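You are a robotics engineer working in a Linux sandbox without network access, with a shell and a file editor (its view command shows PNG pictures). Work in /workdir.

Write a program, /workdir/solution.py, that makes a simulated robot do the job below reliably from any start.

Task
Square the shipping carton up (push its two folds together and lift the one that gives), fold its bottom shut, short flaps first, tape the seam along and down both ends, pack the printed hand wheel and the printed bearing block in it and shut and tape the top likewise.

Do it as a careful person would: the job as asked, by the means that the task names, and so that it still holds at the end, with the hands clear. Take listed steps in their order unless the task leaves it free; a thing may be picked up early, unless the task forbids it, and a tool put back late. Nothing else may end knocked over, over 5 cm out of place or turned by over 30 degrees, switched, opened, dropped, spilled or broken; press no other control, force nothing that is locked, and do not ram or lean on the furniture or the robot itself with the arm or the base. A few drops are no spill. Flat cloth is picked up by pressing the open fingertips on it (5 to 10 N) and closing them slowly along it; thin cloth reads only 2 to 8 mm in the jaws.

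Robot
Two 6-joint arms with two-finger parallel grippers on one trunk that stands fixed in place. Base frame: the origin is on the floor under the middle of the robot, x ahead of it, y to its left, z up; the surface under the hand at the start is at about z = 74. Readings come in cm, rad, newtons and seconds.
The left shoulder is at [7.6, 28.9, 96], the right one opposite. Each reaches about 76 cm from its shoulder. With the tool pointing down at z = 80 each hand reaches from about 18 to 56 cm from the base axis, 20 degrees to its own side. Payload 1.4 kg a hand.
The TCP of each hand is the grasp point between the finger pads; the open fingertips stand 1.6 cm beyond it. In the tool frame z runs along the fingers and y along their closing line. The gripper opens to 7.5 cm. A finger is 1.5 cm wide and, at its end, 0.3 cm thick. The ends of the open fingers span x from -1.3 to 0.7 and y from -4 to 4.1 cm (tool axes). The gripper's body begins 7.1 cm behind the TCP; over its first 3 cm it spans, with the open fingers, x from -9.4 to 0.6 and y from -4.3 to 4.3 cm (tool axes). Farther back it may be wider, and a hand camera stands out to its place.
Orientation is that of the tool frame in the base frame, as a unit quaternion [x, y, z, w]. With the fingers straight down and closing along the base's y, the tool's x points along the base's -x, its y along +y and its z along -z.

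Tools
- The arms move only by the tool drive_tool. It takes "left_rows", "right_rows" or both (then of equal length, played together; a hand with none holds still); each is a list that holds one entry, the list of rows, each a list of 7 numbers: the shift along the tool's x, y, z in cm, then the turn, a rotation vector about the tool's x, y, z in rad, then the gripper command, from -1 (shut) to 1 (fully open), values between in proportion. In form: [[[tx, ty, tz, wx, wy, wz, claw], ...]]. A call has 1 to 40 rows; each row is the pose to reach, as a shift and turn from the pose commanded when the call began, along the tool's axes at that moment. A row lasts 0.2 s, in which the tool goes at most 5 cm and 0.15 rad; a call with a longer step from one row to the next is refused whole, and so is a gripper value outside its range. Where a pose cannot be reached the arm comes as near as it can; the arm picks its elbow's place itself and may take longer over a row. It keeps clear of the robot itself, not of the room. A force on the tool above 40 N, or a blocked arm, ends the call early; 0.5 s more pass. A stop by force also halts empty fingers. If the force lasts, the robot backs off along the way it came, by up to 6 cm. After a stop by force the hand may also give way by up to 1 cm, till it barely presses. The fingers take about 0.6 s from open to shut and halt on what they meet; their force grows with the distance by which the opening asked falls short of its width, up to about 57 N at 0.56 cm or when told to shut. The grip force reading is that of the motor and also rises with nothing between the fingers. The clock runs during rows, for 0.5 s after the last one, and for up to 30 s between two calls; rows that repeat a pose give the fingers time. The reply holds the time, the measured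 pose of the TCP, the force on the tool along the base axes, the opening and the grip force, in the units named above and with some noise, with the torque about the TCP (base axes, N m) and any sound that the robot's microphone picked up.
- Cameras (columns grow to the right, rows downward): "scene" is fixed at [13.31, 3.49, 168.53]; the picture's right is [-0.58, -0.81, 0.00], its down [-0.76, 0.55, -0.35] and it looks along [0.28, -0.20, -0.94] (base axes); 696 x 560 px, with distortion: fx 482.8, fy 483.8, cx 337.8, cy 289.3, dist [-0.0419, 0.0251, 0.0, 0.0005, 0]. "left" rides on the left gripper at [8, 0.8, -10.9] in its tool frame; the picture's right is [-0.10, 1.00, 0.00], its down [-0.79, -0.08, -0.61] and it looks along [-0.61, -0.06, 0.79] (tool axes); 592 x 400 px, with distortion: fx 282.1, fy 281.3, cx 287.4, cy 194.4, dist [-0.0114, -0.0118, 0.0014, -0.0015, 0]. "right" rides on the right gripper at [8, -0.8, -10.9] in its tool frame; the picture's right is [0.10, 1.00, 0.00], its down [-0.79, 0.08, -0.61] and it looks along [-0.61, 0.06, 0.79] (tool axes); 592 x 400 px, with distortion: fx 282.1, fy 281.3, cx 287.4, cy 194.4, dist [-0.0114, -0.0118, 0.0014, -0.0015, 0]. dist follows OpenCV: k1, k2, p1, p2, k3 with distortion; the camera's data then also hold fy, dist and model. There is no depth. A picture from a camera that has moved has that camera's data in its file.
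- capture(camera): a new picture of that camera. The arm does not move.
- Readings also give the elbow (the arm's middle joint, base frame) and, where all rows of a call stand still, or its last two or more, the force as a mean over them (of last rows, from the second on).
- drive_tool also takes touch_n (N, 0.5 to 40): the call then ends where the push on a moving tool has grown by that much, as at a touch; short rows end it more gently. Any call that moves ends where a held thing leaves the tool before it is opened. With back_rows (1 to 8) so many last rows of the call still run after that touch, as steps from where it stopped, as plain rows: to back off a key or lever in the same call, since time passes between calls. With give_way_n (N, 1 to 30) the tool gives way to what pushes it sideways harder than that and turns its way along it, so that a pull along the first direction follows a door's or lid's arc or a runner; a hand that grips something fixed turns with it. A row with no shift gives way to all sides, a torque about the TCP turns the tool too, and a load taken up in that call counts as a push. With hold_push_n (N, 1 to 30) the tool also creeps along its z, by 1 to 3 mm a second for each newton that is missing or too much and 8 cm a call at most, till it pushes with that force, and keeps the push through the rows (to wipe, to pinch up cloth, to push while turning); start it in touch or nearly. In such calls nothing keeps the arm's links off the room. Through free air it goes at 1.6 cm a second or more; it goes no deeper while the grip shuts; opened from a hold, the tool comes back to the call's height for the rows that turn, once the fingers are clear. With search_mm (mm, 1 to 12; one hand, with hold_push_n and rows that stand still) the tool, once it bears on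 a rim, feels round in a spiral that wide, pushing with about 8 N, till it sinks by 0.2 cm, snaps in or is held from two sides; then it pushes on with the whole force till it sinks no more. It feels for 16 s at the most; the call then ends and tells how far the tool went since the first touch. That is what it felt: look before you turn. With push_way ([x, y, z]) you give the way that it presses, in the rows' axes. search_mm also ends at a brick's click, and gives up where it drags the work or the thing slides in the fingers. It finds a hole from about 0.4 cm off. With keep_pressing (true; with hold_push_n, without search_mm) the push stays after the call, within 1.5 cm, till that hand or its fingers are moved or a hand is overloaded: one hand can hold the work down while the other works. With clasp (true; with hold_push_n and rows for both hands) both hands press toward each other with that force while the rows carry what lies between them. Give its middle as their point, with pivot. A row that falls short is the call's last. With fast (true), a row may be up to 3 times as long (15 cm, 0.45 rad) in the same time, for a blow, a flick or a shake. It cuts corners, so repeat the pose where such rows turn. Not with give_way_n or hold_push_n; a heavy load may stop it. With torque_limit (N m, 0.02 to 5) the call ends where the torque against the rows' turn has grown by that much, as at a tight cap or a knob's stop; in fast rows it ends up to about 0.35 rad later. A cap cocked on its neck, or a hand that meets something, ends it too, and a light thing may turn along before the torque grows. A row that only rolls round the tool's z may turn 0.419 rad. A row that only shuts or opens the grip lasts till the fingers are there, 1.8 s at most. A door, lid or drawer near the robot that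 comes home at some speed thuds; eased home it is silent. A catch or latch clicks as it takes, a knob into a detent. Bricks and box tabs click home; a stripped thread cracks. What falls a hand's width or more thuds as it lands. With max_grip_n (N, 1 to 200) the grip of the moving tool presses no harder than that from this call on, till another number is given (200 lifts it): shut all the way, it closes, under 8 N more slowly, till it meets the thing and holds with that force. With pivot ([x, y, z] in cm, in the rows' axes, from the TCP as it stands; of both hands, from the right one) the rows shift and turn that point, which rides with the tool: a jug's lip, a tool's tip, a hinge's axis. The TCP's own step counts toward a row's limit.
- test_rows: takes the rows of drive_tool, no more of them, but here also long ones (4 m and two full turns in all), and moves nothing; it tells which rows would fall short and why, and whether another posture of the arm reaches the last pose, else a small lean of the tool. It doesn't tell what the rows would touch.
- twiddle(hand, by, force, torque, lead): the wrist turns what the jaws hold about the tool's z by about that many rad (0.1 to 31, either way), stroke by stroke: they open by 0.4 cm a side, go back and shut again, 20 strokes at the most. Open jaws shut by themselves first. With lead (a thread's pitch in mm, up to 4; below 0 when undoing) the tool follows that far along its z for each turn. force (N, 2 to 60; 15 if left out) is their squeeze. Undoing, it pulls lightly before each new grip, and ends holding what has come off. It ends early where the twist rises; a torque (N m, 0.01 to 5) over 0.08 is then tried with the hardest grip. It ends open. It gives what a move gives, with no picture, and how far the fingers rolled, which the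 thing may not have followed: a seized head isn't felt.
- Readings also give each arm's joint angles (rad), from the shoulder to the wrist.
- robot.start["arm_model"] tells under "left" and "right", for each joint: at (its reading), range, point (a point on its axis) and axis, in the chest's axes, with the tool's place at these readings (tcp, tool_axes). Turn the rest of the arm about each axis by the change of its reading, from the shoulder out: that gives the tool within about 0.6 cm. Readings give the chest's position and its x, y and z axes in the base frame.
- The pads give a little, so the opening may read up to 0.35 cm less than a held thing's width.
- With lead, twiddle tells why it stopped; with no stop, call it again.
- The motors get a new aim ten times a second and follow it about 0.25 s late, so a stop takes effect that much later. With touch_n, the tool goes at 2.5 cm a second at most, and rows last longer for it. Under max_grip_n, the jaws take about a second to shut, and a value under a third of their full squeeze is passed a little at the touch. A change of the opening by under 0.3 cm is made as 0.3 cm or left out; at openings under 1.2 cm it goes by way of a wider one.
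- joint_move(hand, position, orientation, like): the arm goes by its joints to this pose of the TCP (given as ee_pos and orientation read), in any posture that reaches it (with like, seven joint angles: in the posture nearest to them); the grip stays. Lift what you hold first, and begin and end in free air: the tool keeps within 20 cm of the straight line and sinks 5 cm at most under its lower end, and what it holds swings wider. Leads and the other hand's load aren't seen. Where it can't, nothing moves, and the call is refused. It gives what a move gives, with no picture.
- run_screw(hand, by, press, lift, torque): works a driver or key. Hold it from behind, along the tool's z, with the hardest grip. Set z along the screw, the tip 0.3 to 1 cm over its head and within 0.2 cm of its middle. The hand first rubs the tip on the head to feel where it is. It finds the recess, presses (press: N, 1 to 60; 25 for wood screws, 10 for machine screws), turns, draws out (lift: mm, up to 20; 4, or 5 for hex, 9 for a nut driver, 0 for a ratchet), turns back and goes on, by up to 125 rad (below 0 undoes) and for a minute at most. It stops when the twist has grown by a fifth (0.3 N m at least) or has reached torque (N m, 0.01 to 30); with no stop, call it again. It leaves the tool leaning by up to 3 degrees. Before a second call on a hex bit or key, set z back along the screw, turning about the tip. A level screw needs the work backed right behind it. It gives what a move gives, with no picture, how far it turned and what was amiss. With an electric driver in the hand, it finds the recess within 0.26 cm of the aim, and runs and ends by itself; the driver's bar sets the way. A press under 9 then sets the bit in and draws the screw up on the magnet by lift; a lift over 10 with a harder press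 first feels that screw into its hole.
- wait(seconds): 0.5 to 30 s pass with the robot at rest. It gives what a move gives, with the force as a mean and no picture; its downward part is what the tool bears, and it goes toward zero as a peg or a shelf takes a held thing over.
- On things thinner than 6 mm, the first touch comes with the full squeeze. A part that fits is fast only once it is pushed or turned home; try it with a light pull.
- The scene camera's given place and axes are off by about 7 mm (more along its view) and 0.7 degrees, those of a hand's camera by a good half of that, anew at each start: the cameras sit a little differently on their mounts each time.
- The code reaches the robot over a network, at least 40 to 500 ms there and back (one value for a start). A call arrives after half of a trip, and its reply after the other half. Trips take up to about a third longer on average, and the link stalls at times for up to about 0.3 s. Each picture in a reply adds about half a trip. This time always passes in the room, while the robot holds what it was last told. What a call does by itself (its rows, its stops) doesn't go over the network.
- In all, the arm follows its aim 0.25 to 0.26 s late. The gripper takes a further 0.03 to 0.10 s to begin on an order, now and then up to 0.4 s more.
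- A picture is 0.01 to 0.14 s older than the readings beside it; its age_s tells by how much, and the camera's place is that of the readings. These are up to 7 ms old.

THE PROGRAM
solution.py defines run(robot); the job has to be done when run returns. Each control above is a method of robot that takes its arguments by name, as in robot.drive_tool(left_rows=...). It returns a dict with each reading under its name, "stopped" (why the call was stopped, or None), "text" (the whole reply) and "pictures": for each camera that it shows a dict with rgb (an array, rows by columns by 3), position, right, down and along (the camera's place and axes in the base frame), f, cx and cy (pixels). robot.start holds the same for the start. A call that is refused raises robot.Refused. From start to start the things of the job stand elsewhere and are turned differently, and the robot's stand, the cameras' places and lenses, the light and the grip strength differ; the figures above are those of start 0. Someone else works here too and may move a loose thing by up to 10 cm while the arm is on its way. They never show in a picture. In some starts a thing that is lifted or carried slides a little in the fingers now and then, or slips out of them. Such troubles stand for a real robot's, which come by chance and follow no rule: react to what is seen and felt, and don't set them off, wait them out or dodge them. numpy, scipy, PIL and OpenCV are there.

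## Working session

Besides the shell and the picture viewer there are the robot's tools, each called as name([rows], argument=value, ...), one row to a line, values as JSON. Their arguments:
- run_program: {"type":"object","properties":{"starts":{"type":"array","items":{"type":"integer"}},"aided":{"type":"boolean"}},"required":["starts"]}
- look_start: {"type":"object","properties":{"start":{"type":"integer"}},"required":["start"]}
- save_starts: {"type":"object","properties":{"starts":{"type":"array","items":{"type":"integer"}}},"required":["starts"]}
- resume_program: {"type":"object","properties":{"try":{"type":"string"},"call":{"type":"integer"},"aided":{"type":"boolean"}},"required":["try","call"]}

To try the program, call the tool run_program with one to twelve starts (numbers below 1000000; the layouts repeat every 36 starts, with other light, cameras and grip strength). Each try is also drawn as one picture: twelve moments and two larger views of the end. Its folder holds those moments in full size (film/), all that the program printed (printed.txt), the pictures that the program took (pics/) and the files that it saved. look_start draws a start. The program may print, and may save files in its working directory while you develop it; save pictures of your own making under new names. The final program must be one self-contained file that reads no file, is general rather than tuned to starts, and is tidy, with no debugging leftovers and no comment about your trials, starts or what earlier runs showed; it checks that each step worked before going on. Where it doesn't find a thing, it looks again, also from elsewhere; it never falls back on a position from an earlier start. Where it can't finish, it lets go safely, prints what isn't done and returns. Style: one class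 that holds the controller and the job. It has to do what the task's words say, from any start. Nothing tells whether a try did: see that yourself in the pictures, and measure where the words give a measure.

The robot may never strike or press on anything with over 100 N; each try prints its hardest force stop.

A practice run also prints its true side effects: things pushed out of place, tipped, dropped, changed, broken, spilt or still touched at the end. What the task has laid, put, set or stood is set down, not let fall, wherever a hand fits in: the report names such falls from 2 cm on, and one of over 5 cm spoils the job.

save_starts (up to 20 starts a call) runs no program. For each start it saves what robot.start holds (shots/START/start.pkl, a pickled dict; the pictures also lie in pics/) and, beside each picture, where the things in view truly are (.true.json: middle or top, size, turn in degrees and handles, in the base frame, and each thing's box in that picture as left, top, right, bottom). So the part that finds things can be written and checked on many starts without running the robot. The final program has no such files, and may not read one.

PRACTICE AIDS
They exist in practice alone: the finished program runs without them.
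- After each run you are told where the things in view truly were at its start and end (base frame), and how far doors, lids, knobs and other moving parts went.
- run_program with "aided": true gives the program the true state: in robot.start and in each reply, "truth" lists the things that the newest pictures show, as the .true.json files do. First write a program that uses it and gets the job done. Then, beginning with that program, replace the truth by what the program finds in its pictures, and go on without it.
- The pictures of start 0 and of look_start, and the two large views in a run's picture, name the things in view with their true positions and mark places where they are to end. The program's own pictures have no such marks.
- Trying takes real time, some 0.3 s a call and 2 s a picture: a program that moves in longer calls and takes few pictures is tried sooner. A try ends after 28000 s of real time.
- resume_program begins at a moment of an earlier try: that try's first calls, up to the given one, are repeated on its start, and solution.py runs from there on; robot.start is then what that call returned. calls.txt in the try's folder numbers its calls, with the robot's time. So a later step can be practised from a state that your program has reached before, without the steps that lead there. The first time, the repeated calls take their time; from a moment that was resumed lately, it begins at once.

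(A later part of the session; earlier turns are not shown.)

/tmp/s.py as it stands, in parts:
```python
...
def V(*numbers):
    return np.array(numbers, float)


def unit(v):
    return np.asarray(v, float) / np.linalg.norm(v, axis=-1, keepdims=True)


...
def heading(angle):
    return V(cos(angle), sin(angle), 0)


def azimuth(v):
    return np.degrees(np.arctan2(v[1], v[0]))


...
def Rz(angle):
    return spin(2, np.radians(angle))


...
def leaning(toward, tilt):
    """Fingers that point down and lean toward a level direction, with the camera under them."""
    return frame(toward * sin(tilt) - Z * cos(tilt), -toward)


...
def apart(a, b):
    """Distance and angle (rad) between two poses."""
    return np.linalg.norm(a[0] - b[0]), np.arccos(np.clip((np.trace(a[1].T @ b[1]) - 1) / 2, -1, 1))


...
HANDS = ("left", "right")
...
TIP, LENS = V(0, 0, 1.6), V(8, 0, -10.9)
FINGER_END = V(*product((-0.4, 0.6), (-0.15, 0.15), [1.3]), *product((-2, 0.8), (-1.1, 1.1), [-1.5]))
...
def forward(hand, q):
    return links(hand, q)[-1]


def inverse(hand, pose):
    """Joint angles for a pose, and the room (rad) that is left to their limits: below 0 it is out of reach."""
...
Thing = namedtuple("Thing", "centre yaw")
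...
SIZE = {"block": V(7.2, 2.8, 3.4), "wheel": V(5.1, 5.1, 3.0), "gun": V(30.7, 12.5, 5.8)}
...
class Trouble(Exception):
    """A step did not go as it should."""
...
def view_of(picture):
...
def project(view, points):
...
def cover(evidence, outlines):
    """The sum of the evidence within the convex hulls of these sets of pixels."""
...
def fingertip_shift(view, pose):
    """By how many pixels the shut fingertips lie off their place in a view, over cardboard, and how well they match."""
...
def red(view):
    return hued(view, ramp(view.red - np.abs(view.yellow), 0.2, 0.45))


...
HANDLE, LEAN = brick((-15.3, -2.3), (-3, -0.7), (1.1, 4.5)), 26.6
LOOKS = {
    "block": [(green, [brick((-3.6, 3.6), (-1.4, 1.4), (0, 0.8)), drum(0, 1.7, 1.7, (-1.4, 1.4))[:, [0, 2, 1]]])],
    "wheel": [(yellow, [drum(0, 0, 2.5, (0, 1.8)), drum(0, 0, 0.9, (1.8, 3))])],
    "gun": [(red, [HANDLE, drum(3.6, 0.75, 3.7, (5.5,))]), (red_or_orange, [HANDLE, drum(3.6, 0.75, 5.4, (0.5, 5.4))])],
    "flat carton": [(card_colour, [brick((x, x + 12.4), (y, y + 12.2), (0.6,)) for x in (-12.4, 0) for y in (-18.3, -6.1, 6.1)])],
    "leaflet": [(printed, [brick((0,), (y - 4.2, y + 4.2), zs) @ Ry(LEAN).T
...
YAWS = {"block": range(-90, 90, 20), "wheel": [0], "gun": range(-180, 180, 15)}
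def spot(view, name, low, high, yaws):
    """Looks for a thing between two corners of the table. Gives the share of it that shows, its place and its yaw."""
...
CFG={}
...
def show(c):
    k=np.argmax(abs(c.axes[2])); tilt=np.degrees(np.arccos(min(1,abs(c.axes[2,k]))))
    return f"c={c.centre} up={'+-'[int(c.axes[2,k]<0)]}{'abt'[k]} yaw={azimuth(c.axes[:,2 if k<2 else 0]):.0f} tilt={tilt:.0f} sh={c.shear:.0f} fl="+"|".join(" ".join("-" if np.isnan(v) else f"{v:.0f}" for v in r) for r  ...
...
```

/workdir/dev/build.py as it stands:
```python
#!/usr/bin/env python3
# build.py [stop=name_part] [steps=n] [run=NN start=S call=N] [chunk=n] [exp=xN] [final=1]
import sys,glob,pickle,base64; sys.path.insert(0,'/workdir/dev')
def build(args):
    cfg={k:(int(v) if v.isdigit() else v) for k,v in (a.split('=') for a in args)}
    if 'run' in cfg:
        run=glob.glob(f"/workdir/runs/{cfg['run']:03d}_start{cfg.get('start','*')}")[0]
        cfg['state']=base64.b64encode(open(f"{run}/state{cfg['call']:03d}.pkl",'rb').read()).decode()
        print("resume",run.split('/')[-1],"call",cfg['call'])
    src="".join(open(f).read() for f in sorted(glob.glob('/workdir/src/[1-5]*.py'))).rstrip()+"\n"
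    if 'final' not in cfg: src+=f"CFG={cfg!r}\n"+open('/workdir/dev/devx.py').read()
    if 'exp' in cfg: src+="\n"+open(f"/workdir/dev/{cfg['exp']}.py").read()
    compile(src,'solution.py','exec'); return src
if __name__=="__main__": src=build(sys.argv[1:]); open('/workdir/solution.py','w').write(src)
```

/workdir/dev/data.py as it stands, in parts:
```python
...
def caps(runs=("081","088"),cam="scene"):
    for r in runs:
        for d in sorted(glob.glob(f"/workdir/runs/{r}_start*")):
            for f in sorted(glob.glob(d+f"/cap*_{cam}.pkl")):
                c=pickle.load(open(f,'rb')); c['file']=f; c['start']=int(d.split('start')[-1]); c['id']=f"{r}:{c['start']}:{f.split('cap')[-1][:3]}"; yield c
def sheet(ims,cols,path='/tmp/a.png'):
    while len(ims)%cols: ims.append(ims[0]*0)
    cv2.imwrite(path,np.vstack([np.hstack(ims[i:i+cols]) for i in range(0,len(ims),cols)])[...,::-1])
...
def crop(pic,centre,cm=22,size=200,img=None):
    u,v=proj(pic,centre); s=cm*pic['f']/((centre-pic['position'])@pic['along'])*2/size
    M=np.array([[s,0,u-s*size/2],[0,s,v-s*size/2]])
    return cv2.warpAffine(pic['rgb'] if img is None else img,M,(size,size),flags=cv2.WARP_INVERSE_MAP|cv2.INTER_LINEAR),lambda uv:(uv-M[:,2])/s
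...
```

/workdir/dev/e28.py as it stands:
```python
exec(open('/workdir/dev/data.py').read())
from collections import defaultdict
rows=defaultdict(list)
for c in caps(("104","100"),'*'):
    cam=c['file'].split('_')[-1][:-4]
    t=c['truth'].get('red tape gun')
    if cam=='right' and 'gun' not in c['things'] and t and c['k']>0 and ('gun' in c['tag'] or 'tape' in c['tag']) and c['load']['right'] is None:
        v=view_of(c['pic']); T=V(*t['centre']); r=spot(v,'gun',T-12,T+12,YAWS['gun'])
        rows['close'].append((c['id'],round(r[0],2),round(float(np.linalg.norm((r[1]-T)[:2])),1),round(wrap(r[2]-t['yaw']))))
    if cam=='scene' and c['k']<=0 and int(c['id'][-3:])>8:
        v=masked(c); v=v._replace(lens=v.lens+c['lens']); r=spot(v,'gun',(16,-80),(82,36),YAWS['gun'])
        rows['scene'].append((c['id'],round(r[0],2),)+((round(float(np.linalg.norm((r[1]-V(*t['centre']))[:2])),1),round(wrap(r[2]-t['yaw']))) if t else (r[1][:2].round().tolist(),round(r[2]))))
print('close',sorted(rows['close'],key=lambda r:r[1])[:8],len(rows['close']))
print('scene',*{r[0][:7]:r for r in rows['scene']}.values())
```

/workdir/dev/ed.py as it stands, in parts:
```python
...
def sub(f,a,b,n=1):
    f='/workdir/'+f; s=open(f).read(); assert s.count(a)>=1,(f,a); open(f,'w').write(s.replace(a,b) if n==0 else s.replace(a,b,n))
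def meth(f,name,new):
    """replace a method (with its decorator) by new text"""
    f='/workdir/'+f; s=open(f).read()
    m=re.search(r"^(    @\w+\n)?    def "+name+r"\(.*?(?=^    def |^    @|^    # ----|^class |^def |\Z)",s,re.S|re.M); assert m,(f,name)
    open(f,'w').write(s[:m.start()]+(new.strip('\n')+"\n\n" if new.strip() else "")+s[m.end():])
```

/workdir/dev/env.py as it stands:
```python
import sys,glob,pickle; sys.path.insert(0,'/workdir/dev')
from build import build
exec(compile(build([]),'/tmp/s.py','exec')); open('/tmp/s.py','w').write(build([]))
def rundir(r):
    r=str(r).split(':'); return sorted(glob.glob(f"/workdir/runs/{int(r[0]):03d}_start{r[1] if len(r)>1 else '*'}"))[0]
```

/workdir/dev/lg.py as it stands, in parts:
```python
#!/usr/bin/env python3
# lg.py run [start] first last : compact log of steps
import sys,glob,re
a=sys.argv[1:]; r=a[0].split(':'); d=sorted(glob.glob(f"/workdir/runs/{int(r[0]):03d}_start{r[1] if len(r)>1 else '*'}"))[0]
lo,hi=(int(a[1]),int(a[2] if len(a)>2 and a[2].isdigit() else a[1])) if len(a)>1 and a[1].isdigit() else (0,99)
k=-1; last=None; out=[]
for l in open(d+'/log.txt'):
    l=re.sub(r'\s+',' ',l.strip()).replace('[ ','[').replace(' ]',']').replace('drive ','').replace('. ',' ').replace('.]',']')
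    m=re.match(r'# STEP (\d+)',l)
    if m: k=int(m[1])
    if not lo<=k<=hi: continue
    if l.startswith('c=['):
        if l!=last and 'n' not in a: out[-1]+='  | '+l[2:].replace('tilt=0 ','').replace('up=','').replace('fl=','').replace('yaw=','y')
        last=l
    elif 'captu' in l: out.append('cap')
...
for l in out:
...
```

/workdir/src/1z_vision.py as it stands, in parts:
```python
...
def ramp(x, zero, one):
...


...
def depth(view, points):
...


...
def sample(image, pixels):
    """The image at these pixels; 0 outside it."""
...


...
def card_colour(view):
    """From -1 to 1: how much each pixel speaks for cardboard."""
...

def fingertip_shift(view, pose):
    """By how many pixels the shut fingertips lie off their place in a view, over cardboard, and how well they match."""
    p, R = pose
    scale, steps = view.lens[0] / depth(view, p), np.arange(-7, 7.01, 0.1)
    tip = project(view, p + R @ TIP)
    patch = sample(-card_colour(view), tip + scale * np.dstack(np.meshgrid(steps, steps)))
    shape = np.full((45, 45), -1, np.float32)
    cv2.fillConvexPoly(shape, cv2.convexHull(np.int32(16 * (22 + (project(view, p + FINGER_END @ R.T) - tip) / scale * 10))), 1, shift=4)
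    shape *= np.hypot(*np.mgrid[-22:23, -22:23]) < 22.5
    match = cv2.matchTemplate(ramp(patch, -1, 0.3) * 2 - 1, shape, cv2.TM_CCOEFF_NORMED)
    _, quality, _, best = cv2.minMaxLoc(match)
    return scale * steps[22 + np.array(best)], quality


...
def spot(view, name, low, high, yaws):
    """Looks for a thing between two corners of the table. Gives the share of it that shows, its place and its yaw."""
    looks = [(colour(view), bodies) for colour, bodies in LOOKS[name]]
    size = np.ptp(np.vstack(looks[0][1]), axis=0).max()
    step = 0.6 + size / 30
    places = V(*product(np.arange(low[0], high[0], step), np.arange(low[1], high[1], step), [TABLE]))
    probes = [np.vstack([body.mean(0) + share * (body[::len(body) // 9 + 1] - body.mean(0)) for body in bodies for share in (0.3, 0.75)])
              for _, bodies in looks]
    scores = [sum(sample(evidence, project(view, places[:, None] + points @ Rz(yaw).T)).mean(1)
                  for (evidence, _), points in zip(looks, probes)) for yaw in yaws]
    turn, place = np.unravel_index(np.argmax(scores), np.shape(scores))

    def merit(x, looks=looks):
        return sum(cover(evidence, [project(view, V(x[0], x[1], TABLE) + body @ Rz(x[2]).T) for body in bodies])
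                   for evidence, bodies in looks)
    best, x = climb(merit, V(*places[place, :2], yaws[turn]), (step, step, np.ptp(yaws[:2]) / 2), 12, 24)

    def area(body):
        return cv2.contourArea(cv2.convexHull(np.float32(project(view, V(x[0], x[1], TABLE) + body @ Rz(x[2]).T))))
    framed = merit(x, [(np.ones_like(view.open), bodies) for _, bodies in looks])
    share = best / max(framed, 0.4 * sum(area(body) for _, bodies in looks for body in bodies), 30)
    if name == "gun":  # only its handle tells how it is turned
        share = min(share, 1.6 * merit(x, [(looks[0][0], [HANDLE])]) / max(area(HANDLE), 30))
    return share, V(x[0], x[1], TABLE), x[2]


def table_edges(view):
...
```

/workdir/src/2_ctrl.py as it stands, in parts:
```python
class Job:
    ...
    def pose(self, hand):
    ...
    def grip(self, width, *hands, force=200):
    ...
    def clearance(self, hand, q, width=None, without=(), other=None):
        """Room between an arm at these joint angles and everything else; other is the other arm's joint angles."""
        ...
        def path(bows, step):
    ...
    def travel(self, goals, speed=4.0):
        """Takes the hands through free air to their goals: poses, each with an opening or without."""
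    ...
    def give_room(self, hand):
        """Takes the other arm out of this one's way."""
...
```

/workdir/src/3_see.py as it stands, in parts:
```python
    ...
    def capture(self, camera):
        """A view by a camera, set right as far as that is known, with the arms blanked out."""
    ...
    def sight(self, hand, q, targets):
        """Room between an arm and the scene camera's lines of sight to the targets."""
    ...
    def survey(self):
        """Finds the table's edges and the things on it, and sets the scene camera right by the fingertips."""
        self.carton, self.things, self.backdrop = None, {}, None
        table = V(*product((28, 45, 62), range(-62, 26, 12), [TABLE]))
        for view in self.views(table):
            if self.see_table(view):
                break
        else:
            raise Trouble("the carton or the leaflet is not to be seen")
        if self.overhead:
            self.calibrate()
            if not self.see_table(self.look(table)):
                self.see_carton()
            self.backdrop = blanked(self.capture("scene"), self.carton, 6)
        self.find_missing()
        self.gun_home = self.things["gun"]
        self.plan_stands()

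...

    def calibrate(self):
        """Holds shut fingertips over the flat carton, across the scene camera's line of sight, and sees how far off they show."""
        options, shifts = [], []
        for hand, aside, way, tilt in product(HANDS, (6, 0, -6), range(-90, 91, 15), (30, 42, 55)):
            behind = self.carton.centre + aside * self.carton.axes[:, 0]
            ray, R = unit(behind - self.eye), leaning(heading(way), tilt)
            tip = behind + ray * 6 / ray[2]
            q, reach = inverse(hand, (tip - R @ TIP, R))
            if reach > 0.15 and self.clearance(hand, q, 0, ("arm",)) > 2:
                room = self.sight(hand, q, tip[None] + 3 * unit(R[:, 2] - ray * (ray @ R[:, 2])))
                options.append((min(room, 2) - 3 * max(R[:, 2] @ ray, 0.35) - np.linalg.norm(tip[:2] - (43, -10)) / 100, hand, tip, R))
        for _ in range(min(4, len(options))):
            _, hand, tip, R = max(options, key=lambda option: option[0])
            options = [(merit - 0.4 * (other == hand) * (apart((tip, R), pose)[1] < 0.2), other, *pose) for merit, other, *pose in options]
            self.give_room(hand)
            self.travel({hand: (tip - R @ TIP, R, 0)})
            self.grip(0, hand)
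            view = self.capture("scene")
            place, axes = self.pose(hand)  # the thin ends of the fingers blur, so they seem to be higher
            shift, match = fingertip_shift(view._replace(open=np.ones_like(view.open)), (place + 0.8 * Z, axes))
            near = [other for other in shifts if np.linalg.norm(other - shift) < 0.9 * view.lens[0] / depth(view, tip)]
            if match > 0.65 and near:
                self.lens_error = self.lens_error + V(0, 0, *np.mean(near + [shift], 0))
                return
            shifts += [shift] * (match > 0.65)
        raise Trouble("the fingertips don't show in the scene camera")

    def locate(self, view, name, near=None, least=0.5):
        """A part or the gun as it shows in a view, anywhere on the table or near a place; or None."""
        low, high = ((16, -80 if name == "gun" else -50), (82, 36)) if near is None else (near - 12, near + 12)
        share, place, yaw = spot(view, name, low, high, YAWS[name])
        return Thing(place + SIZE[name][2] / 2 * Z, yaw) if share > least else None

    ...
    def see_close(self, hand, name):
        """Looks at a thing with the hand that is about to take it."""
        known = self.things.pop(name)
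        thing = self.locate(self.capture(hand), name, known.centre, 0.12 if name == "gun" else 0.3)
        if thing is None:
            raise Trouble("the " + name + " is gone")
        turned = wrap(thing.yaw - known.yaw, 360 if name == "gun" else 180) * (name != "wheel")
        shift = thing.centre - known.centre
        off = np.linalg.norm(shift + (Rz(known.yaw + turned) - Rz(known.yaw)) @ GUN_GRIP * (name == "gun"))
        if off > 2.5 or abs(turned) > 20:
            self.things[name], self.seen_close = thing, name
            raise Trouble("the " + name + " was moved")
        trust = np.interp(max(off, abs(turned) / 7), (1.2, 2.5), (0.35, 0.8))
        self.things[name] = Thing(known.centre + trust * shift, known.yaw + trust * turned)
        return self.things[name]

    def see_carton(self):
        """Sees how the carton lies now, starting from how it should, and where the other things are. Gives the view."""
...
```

```bash
cd /workdir && python dev/lg.py 104:115 0 3 n | cut -c1-170 | head -20; python dev/lg.py 104:113 0 2 n | cut -c1-170 | head;  cat > dev/e29.py <<'EOF'
exec(open('/workdir/dev/data.py').read())
ims=[]
for c in caps(("104",),'*'):
    if c['id'] in ('104:114:146','104:122:317','104:123:149'):
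        v=view_of(c['pic']); t=c['truth']['red tape gun']; T=V(*t['centre']); r=spot(v,'gun',T-12,T+12,YAWS['gun'])
        im=c['pic']['rgb'].copy(); o=project(v,r[1]+HANDLE@Rz(r[2]).T)
        print(r[0],1.6*cover(red(v),[o])/cv2.contourArea(cv2.convexHull(np.float32(o))))
        for b in LOOKS['gun'][1][1]: cv2.polylines(im,[cv2.convexHull(np.int32(project(v,r[1]+b@Rz(r[2]).T)))],True,(0,255,0))
        ims.append(cv2.resize(im,(444,300)))
for c in caps(("104",),'scene'):
    if c['start']==115 and 4<int(c['id'][-3:])<18:
        h=min(HANDS,key=lambda h:c['q'][h][0]*0+forward(h,c['q'][h])[0][2]+100*(c['width'][h]>1)); p,R=forward(h,c['q'][h]); v=view_of(c['pic'])
        im,f=crop(c['pic'],p+R@TIP,8,300); im=np.ascontiguousarray(im)
        cv2.polylines(im,[cv2.convexHull(np.int32(f(project(v,p+0.8*Z+FINGER_END@R.T))))],True,(0,255,0))
        s,m=fingertip_shift(v,(p+0.8*Z,R)); print(c['id'],h,p.round(1),s,m)
        cv2.polylines(im,[cv2.convexHull(np.int32(f(s+project(v,p+0.8*Z+FINGER_END@R.T))))],True,(255,0,0))
        ims.append(np.pad(im,((0,0),(0,144),(0,0))))
sheet(ims,4)
EOF
python dev/e29.py
```

```text
# STEP 0 find the things call 0
# PLAN edge 16.75 side 19.0 leaflet [57.7 -20.4 74] 1 lens [7.6 -18.6] st 42,-7,-25 39,-11,-25
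# STEP 1 open the flat carton call 19
# T1 open the flat carton @21: the block was moved open_up>make_room>clear_away>store>pick>see_close
# LOOSE
# SEEN c=[35.2 -10.2 74.4] up=+b yaw=-89 tilsh=2 fl=0 0 0 0|0 0 0 0 mis0.07 ERR [-4.1 -0.4] 0 sh-0 wheel[-3.3 -0.8] block[-4 -0.7]
# STEP 2 open the flat carton call 24
# T2 open the flat carton @26: the block was moved open_up>make_room>clear_away>store>pick>see_close
# LOOSE
# SEEN c=[35.2 -10.2 74.4] up=+b yaw=-89 tilsh=2 fl=0 0 0 0|0 0 0 0 mis0.07 ERR [-4.1 -0.4] 0 sh-0 wheel[-3.3 -0.8] block[-4 -0.7]
# STEP 3 open the flat carton call 29
# T3 open the flat carton @31: the block was moved open_up>make_room>clear_away>store>pick>see_close
# LOOSE
# SEEN c=[35.2 -10.2 74.4] up=+b yaw=-89 tilsh=2 fl=0 0 0 0|0 0 0 0 mis0.07 ERR [-4.1 -0.4] 0 sh-0 wheel[-3.3 -0.8] block[-4.1 -0.7]
# STEP 0 find the things call 0
# PLAN edge 24.25 side 9.75 leaflet [66.5 -31.2 74] -1 lens [-1.5 7.9] st 42,-7,-25 45,-3,-16
# STEP 1 open the flat carton call 11
# T1 open the flat carton @13: the block was moved open_up>make_room>clear_away>store>pick>see_close
# LOOSE
# SEEN c=[43.1 -29 74.4] up=+b yaw=-0 tilsh=2 fl=0 0 0 0|0 0 0 0 mis0.01 ERR [-0.1 -1] 1 sh-0
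# STEP 2 open the flat carton call 16
# T2 open the flat carton @18: the block was moved open_up>make_room>clear_away>store>pick>see_close
# LOOSE
# SEEN c=[43.1 -29 74.4] up=+b yaw=-1 tilsh=2 fl=0 0 0 0|0 0 0 0 mis0.01 ERR [-0.1 -0.9] 1 sh-0
0.1426407148625948 0.740070185899669
0.17114549728239686 0.9917623172018294
0.23368876012221598 1.1135091911303243
104:115:005 left [42.9 -8.6 81.2] [-1.6 -7.5] 0.6995827555656433
104:115:009 right [ 43.4 -11.6  81.4] [ 5.4 -0. ] 0.7758830189704895
104:115:013 left [43.  -8.9 81.7] [  8.7 -17.9] 0.7630754709243774
104:115:016 left [43.4 -9.  81.6] [  6.5 -19.4] 0.7029950022697449
```

View /tmp/a.png

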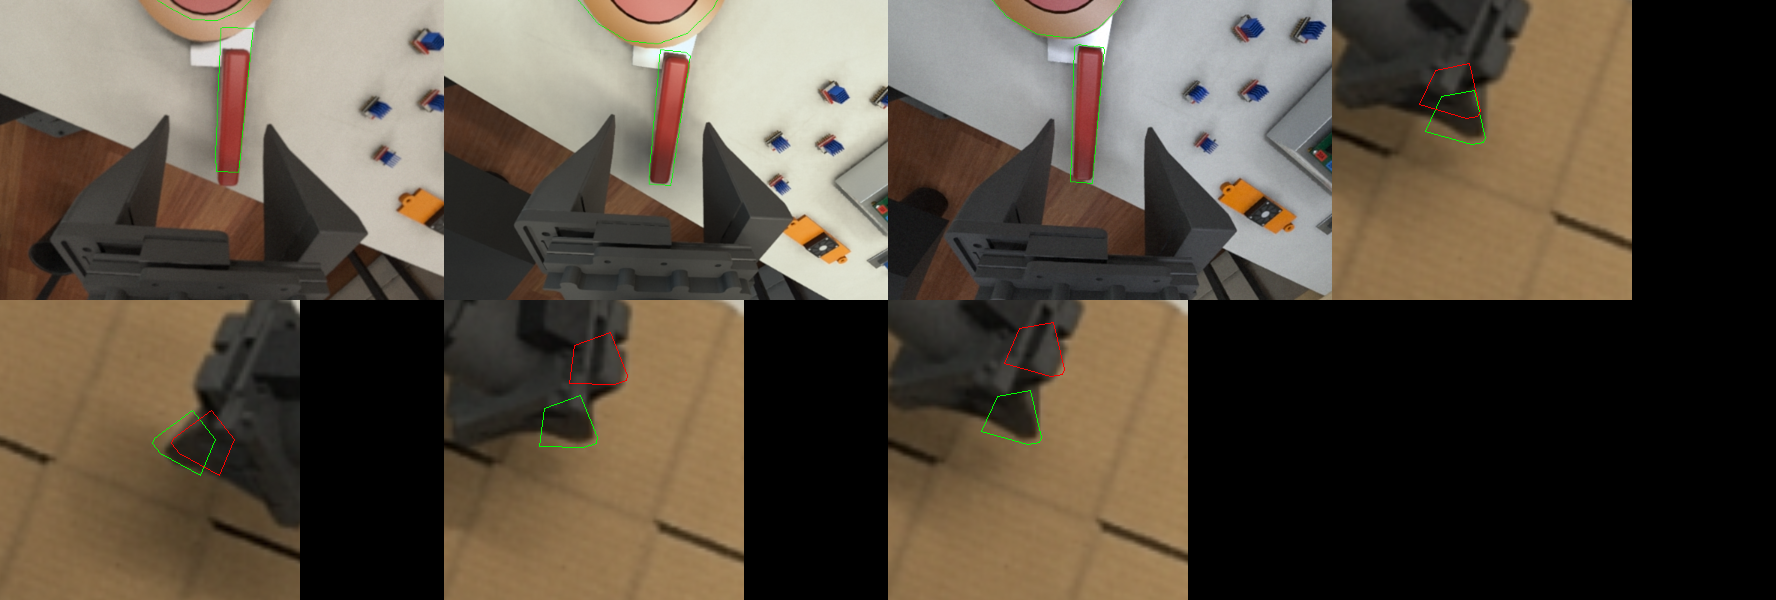

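```bash
cd /workdir && python - <<'EOF'
import sys; sys.path.insert(0,'dev')
from ed import *
sub('src/1z_vision.py','''def fingertip_shift(view, pose):
    """By how many pixels the shut fingertips lie off their place in a view, over cardboard, and how well they match."""''',
'''def fingertip_shift(before, view, pose):
    """By how many pixels fingertips that have shut over cardboard lie off their place in a view, and how well they match."""''')
sub('src/1z_vision.py','''    patch = sample(-card_colour(view), tip + scale * np.dstack(np.meshgrid(steps, steps)))
''','''    pixels = tip + scale * np.dstack(np.meshgrid(steps, steps))
    was, now = (ramp(sample(-card_colour(seen._replace(open=np.ones_like(seen.open))), pixels), -1, 0.3) for seen in (before, view))
''')
sub('src/1z_vision.py',"cv2.matchTemplate(ramp(patch, -1, 0.3) * 2 - 1, shape,","cv2.matchTemplate(np.maximum(now - was, 0) * 2 - 1, shape,")
sub('src/1z_vision.py','''    share = best / max(framed, 0.4 * sum(area(body) for _, bodies in looks for body in bodies), 30)
    if name == "gun":  # only its handle tells how it is turned
        share = min(share, 1.6 * merit(x, [(looks[0][0], [HANDLE])]) / max(area(HANDLE), 30))
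''','''    if name == "gun":  # only its handle tells how it is turned
        share = min(best / max(framed, 2.5 * area(HANDLE), 30), 1.6 * merit(x, [(looks[0][0], [HANDLE])]) / max(area(HANDLE), 30))
    else:
        share = best / max(framed, 0.4 * sum(area(body) for _, bodies in looks for body in bodies), 30)
''')
meth('src/3_see.py','calibrate','''
    def calibrate(self):
        """Shuts the fingers over the flat carton, across the scene camera's line of sight, and sees how far off they show."""
        options, shifts = [], []
        for hand, aside, way, tilt in product(HANDS, (6, 0, -6), range(-90, 91, 15), (30, 42, 55)):
            behind = self.carton.centre + aside * self.carton.axes[:, 0]
            ray, R = unit(behind - self.eye), leaning(heading(way), tilt)
            tip = behind + ray * 6 / ray[2]
            q, reach = inverse(hand, (tip - R @ TIP, R))
            if reach > 0.15 and self.clearance(hand, q, 7.5, ("arm",)) > 1.5:
                room = self.sight(hand, q, tip[None] + 3 * unit(R[:, 2] - ray * (ray @ R[:, 2])))
                merit = min(room, 2) - 3 * max(R[:, 2] @ ray, 0.35) - 2 * abs(R[:, 1] @ ray)
                options.append((merit - np.linalg.norm(tip[:2] - (43, -10)) / 100, hand, tip, R))
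        for _ in range(min(5, len(options))):
            _, hand, tip, R = max(options, key=lambda option: option[0])
            options = [(merit - (other == hand) * (0.6 + (apart((tip, R), pose)[1] < 0.2)), other, *pose)
                       for merit, other, *pose in options]
            self.give_room(hand)
            self.travel({hand: (tip - R @ TIP, R, 7.5)})
            self.grip(7.5, hand)
            before = self.capture("scene")
            self.grip(0, hand)
            view = self.capture("scene")
            place, axes = self.pose(hand)  # the thin ends of the fingers blur, so they seem to be higher
            shift, match = fingertip_shift(before, view, (place + 0.8 * Z, axes))
            near = [other for other in shifts if np.linalg.norm(other - shift) < 1.8 * view.lens[0] / depth(view, tip)]
            if match > 0.6 and near:
                self.lens_error = self.lens_error + V(0, 0, *np.mean(near + [shift], 0))
                return
            shifts += [shift] * (match > 0.6)
        raise Trouble("the fingertips don't show in the scene camera")
''')
sub('src/3_see.py','''        return Thing(place + SIZE[name][2] / 2 * Z, yaw) if share > least else None''','''        return Thing(place + SIZE[name][2] / 2 * Z, yaw) if share > least and place[0] > self.edge - 2 else None''')
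sub('src/3_see.py','known.centre, 0.12 if name == "gun" else 0.3)','known.centre, 0.25)')
sub('src/3_see.py','self.carton, self.things, self.backdrop = None, {}, None','self.carton, self.things, self.backdrop, self.edge = None, {}, None, 18')
EOF
cat > dev/x5.py <<'EOF'
_fs=fingertip_shift
def fingertip_shift(a,b,pose):
    r=_fs(a,b,pose); open("log.txt","a").write(f"  # TIPS {pose[0]} tilt{np.degrees(np.arccos(-pose[1][2,2])):.0f} az{azimuth(pose[1][:,2]):.0f} {r[0]} {r[1]:.2f}\n"); return r
class Dev5(Dev):
    def survey(s):
        super().survey(); s.see_carton()
CFG["cls"]="Dev5"
EOF
python dev/e28.py | cut -c1-1300; python dev/build.py steps=1 exp=x5
```

```text
close [('104:122:317', np.float64(0.27), 0.4, 1), ('104:114:146', np.float64(0.33), 1.5, 0), ('104:122:124', np.float64(0.37), 0.5, 1), ('104:121:151', np.float64(0.43), 0.3, 0), ('104:121:350', np.float64(0.43), 0.4, -1), ('104:123:149', np.float64(0.43), 1.7, 2), ('104:123:421', np.float64(0.43), 1.7, 2), ('100:179:144', np.float64(0.49), 0.1, 1)] 68
scene ('104:112:010', np.float64(0.84), 0.2, 0) ('104:113:011', np.float64(0.81), 0.8, 1) ('104:114:011', 0.12, 0.9, 2) ('104:115:019', np.float64(0.65), 3.0, 0) ('104:116:011', np.float64(0.78), 0.7, 1) ('104:117:011', np.float64(0.81), 0.2, -1) ('104:118:011', 0.0, [61.0, -56.0], 93) ('104:119:011', np.float64(0.82), 0.5, -1) ('104:120:012', np.float64(0.83), 1.0, 2) ('104:121:011', np.float64(0.74), 0.6, 1) ('104:122:011', np.float64(0.7), 0.6, 0) ('104:123:011', np.float64(0.81), 0.6, 1) ('100:101:010', np.float64(0.75), 0.9, 1) ('100:107:010', np.float64(0.86), 0.6, 0) ('100:108:010', 0.53, [46.0, -57.0], 2) ('100:110:010', np.float64(0.81), 0.2, 0) ('100:125:010', np.float64(0.81), [49.0, -61.0], 14) ('100:146:011', 0.74, [44.0, -35.0], 7) ('100:179:010',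 np.float64(0.72), [60.0, -55.0], 4) ('100:195:011', 0.0, [50.0, -49.0], 9) ('100:197:010', 0.54, [48.0, -60.0], 13)
```

```bash
cd /workdir && python - <<'EOF'
import sys; sys.path.insert(0,'dev')
from ed import *
sub('src/3_see.py','known.centre, 0.25)','known.centre, 0.15 if name == "gun" else 0.3)')
EOF
python dev/build.py steps=1 exp=x5
```

```text
(no output)
```

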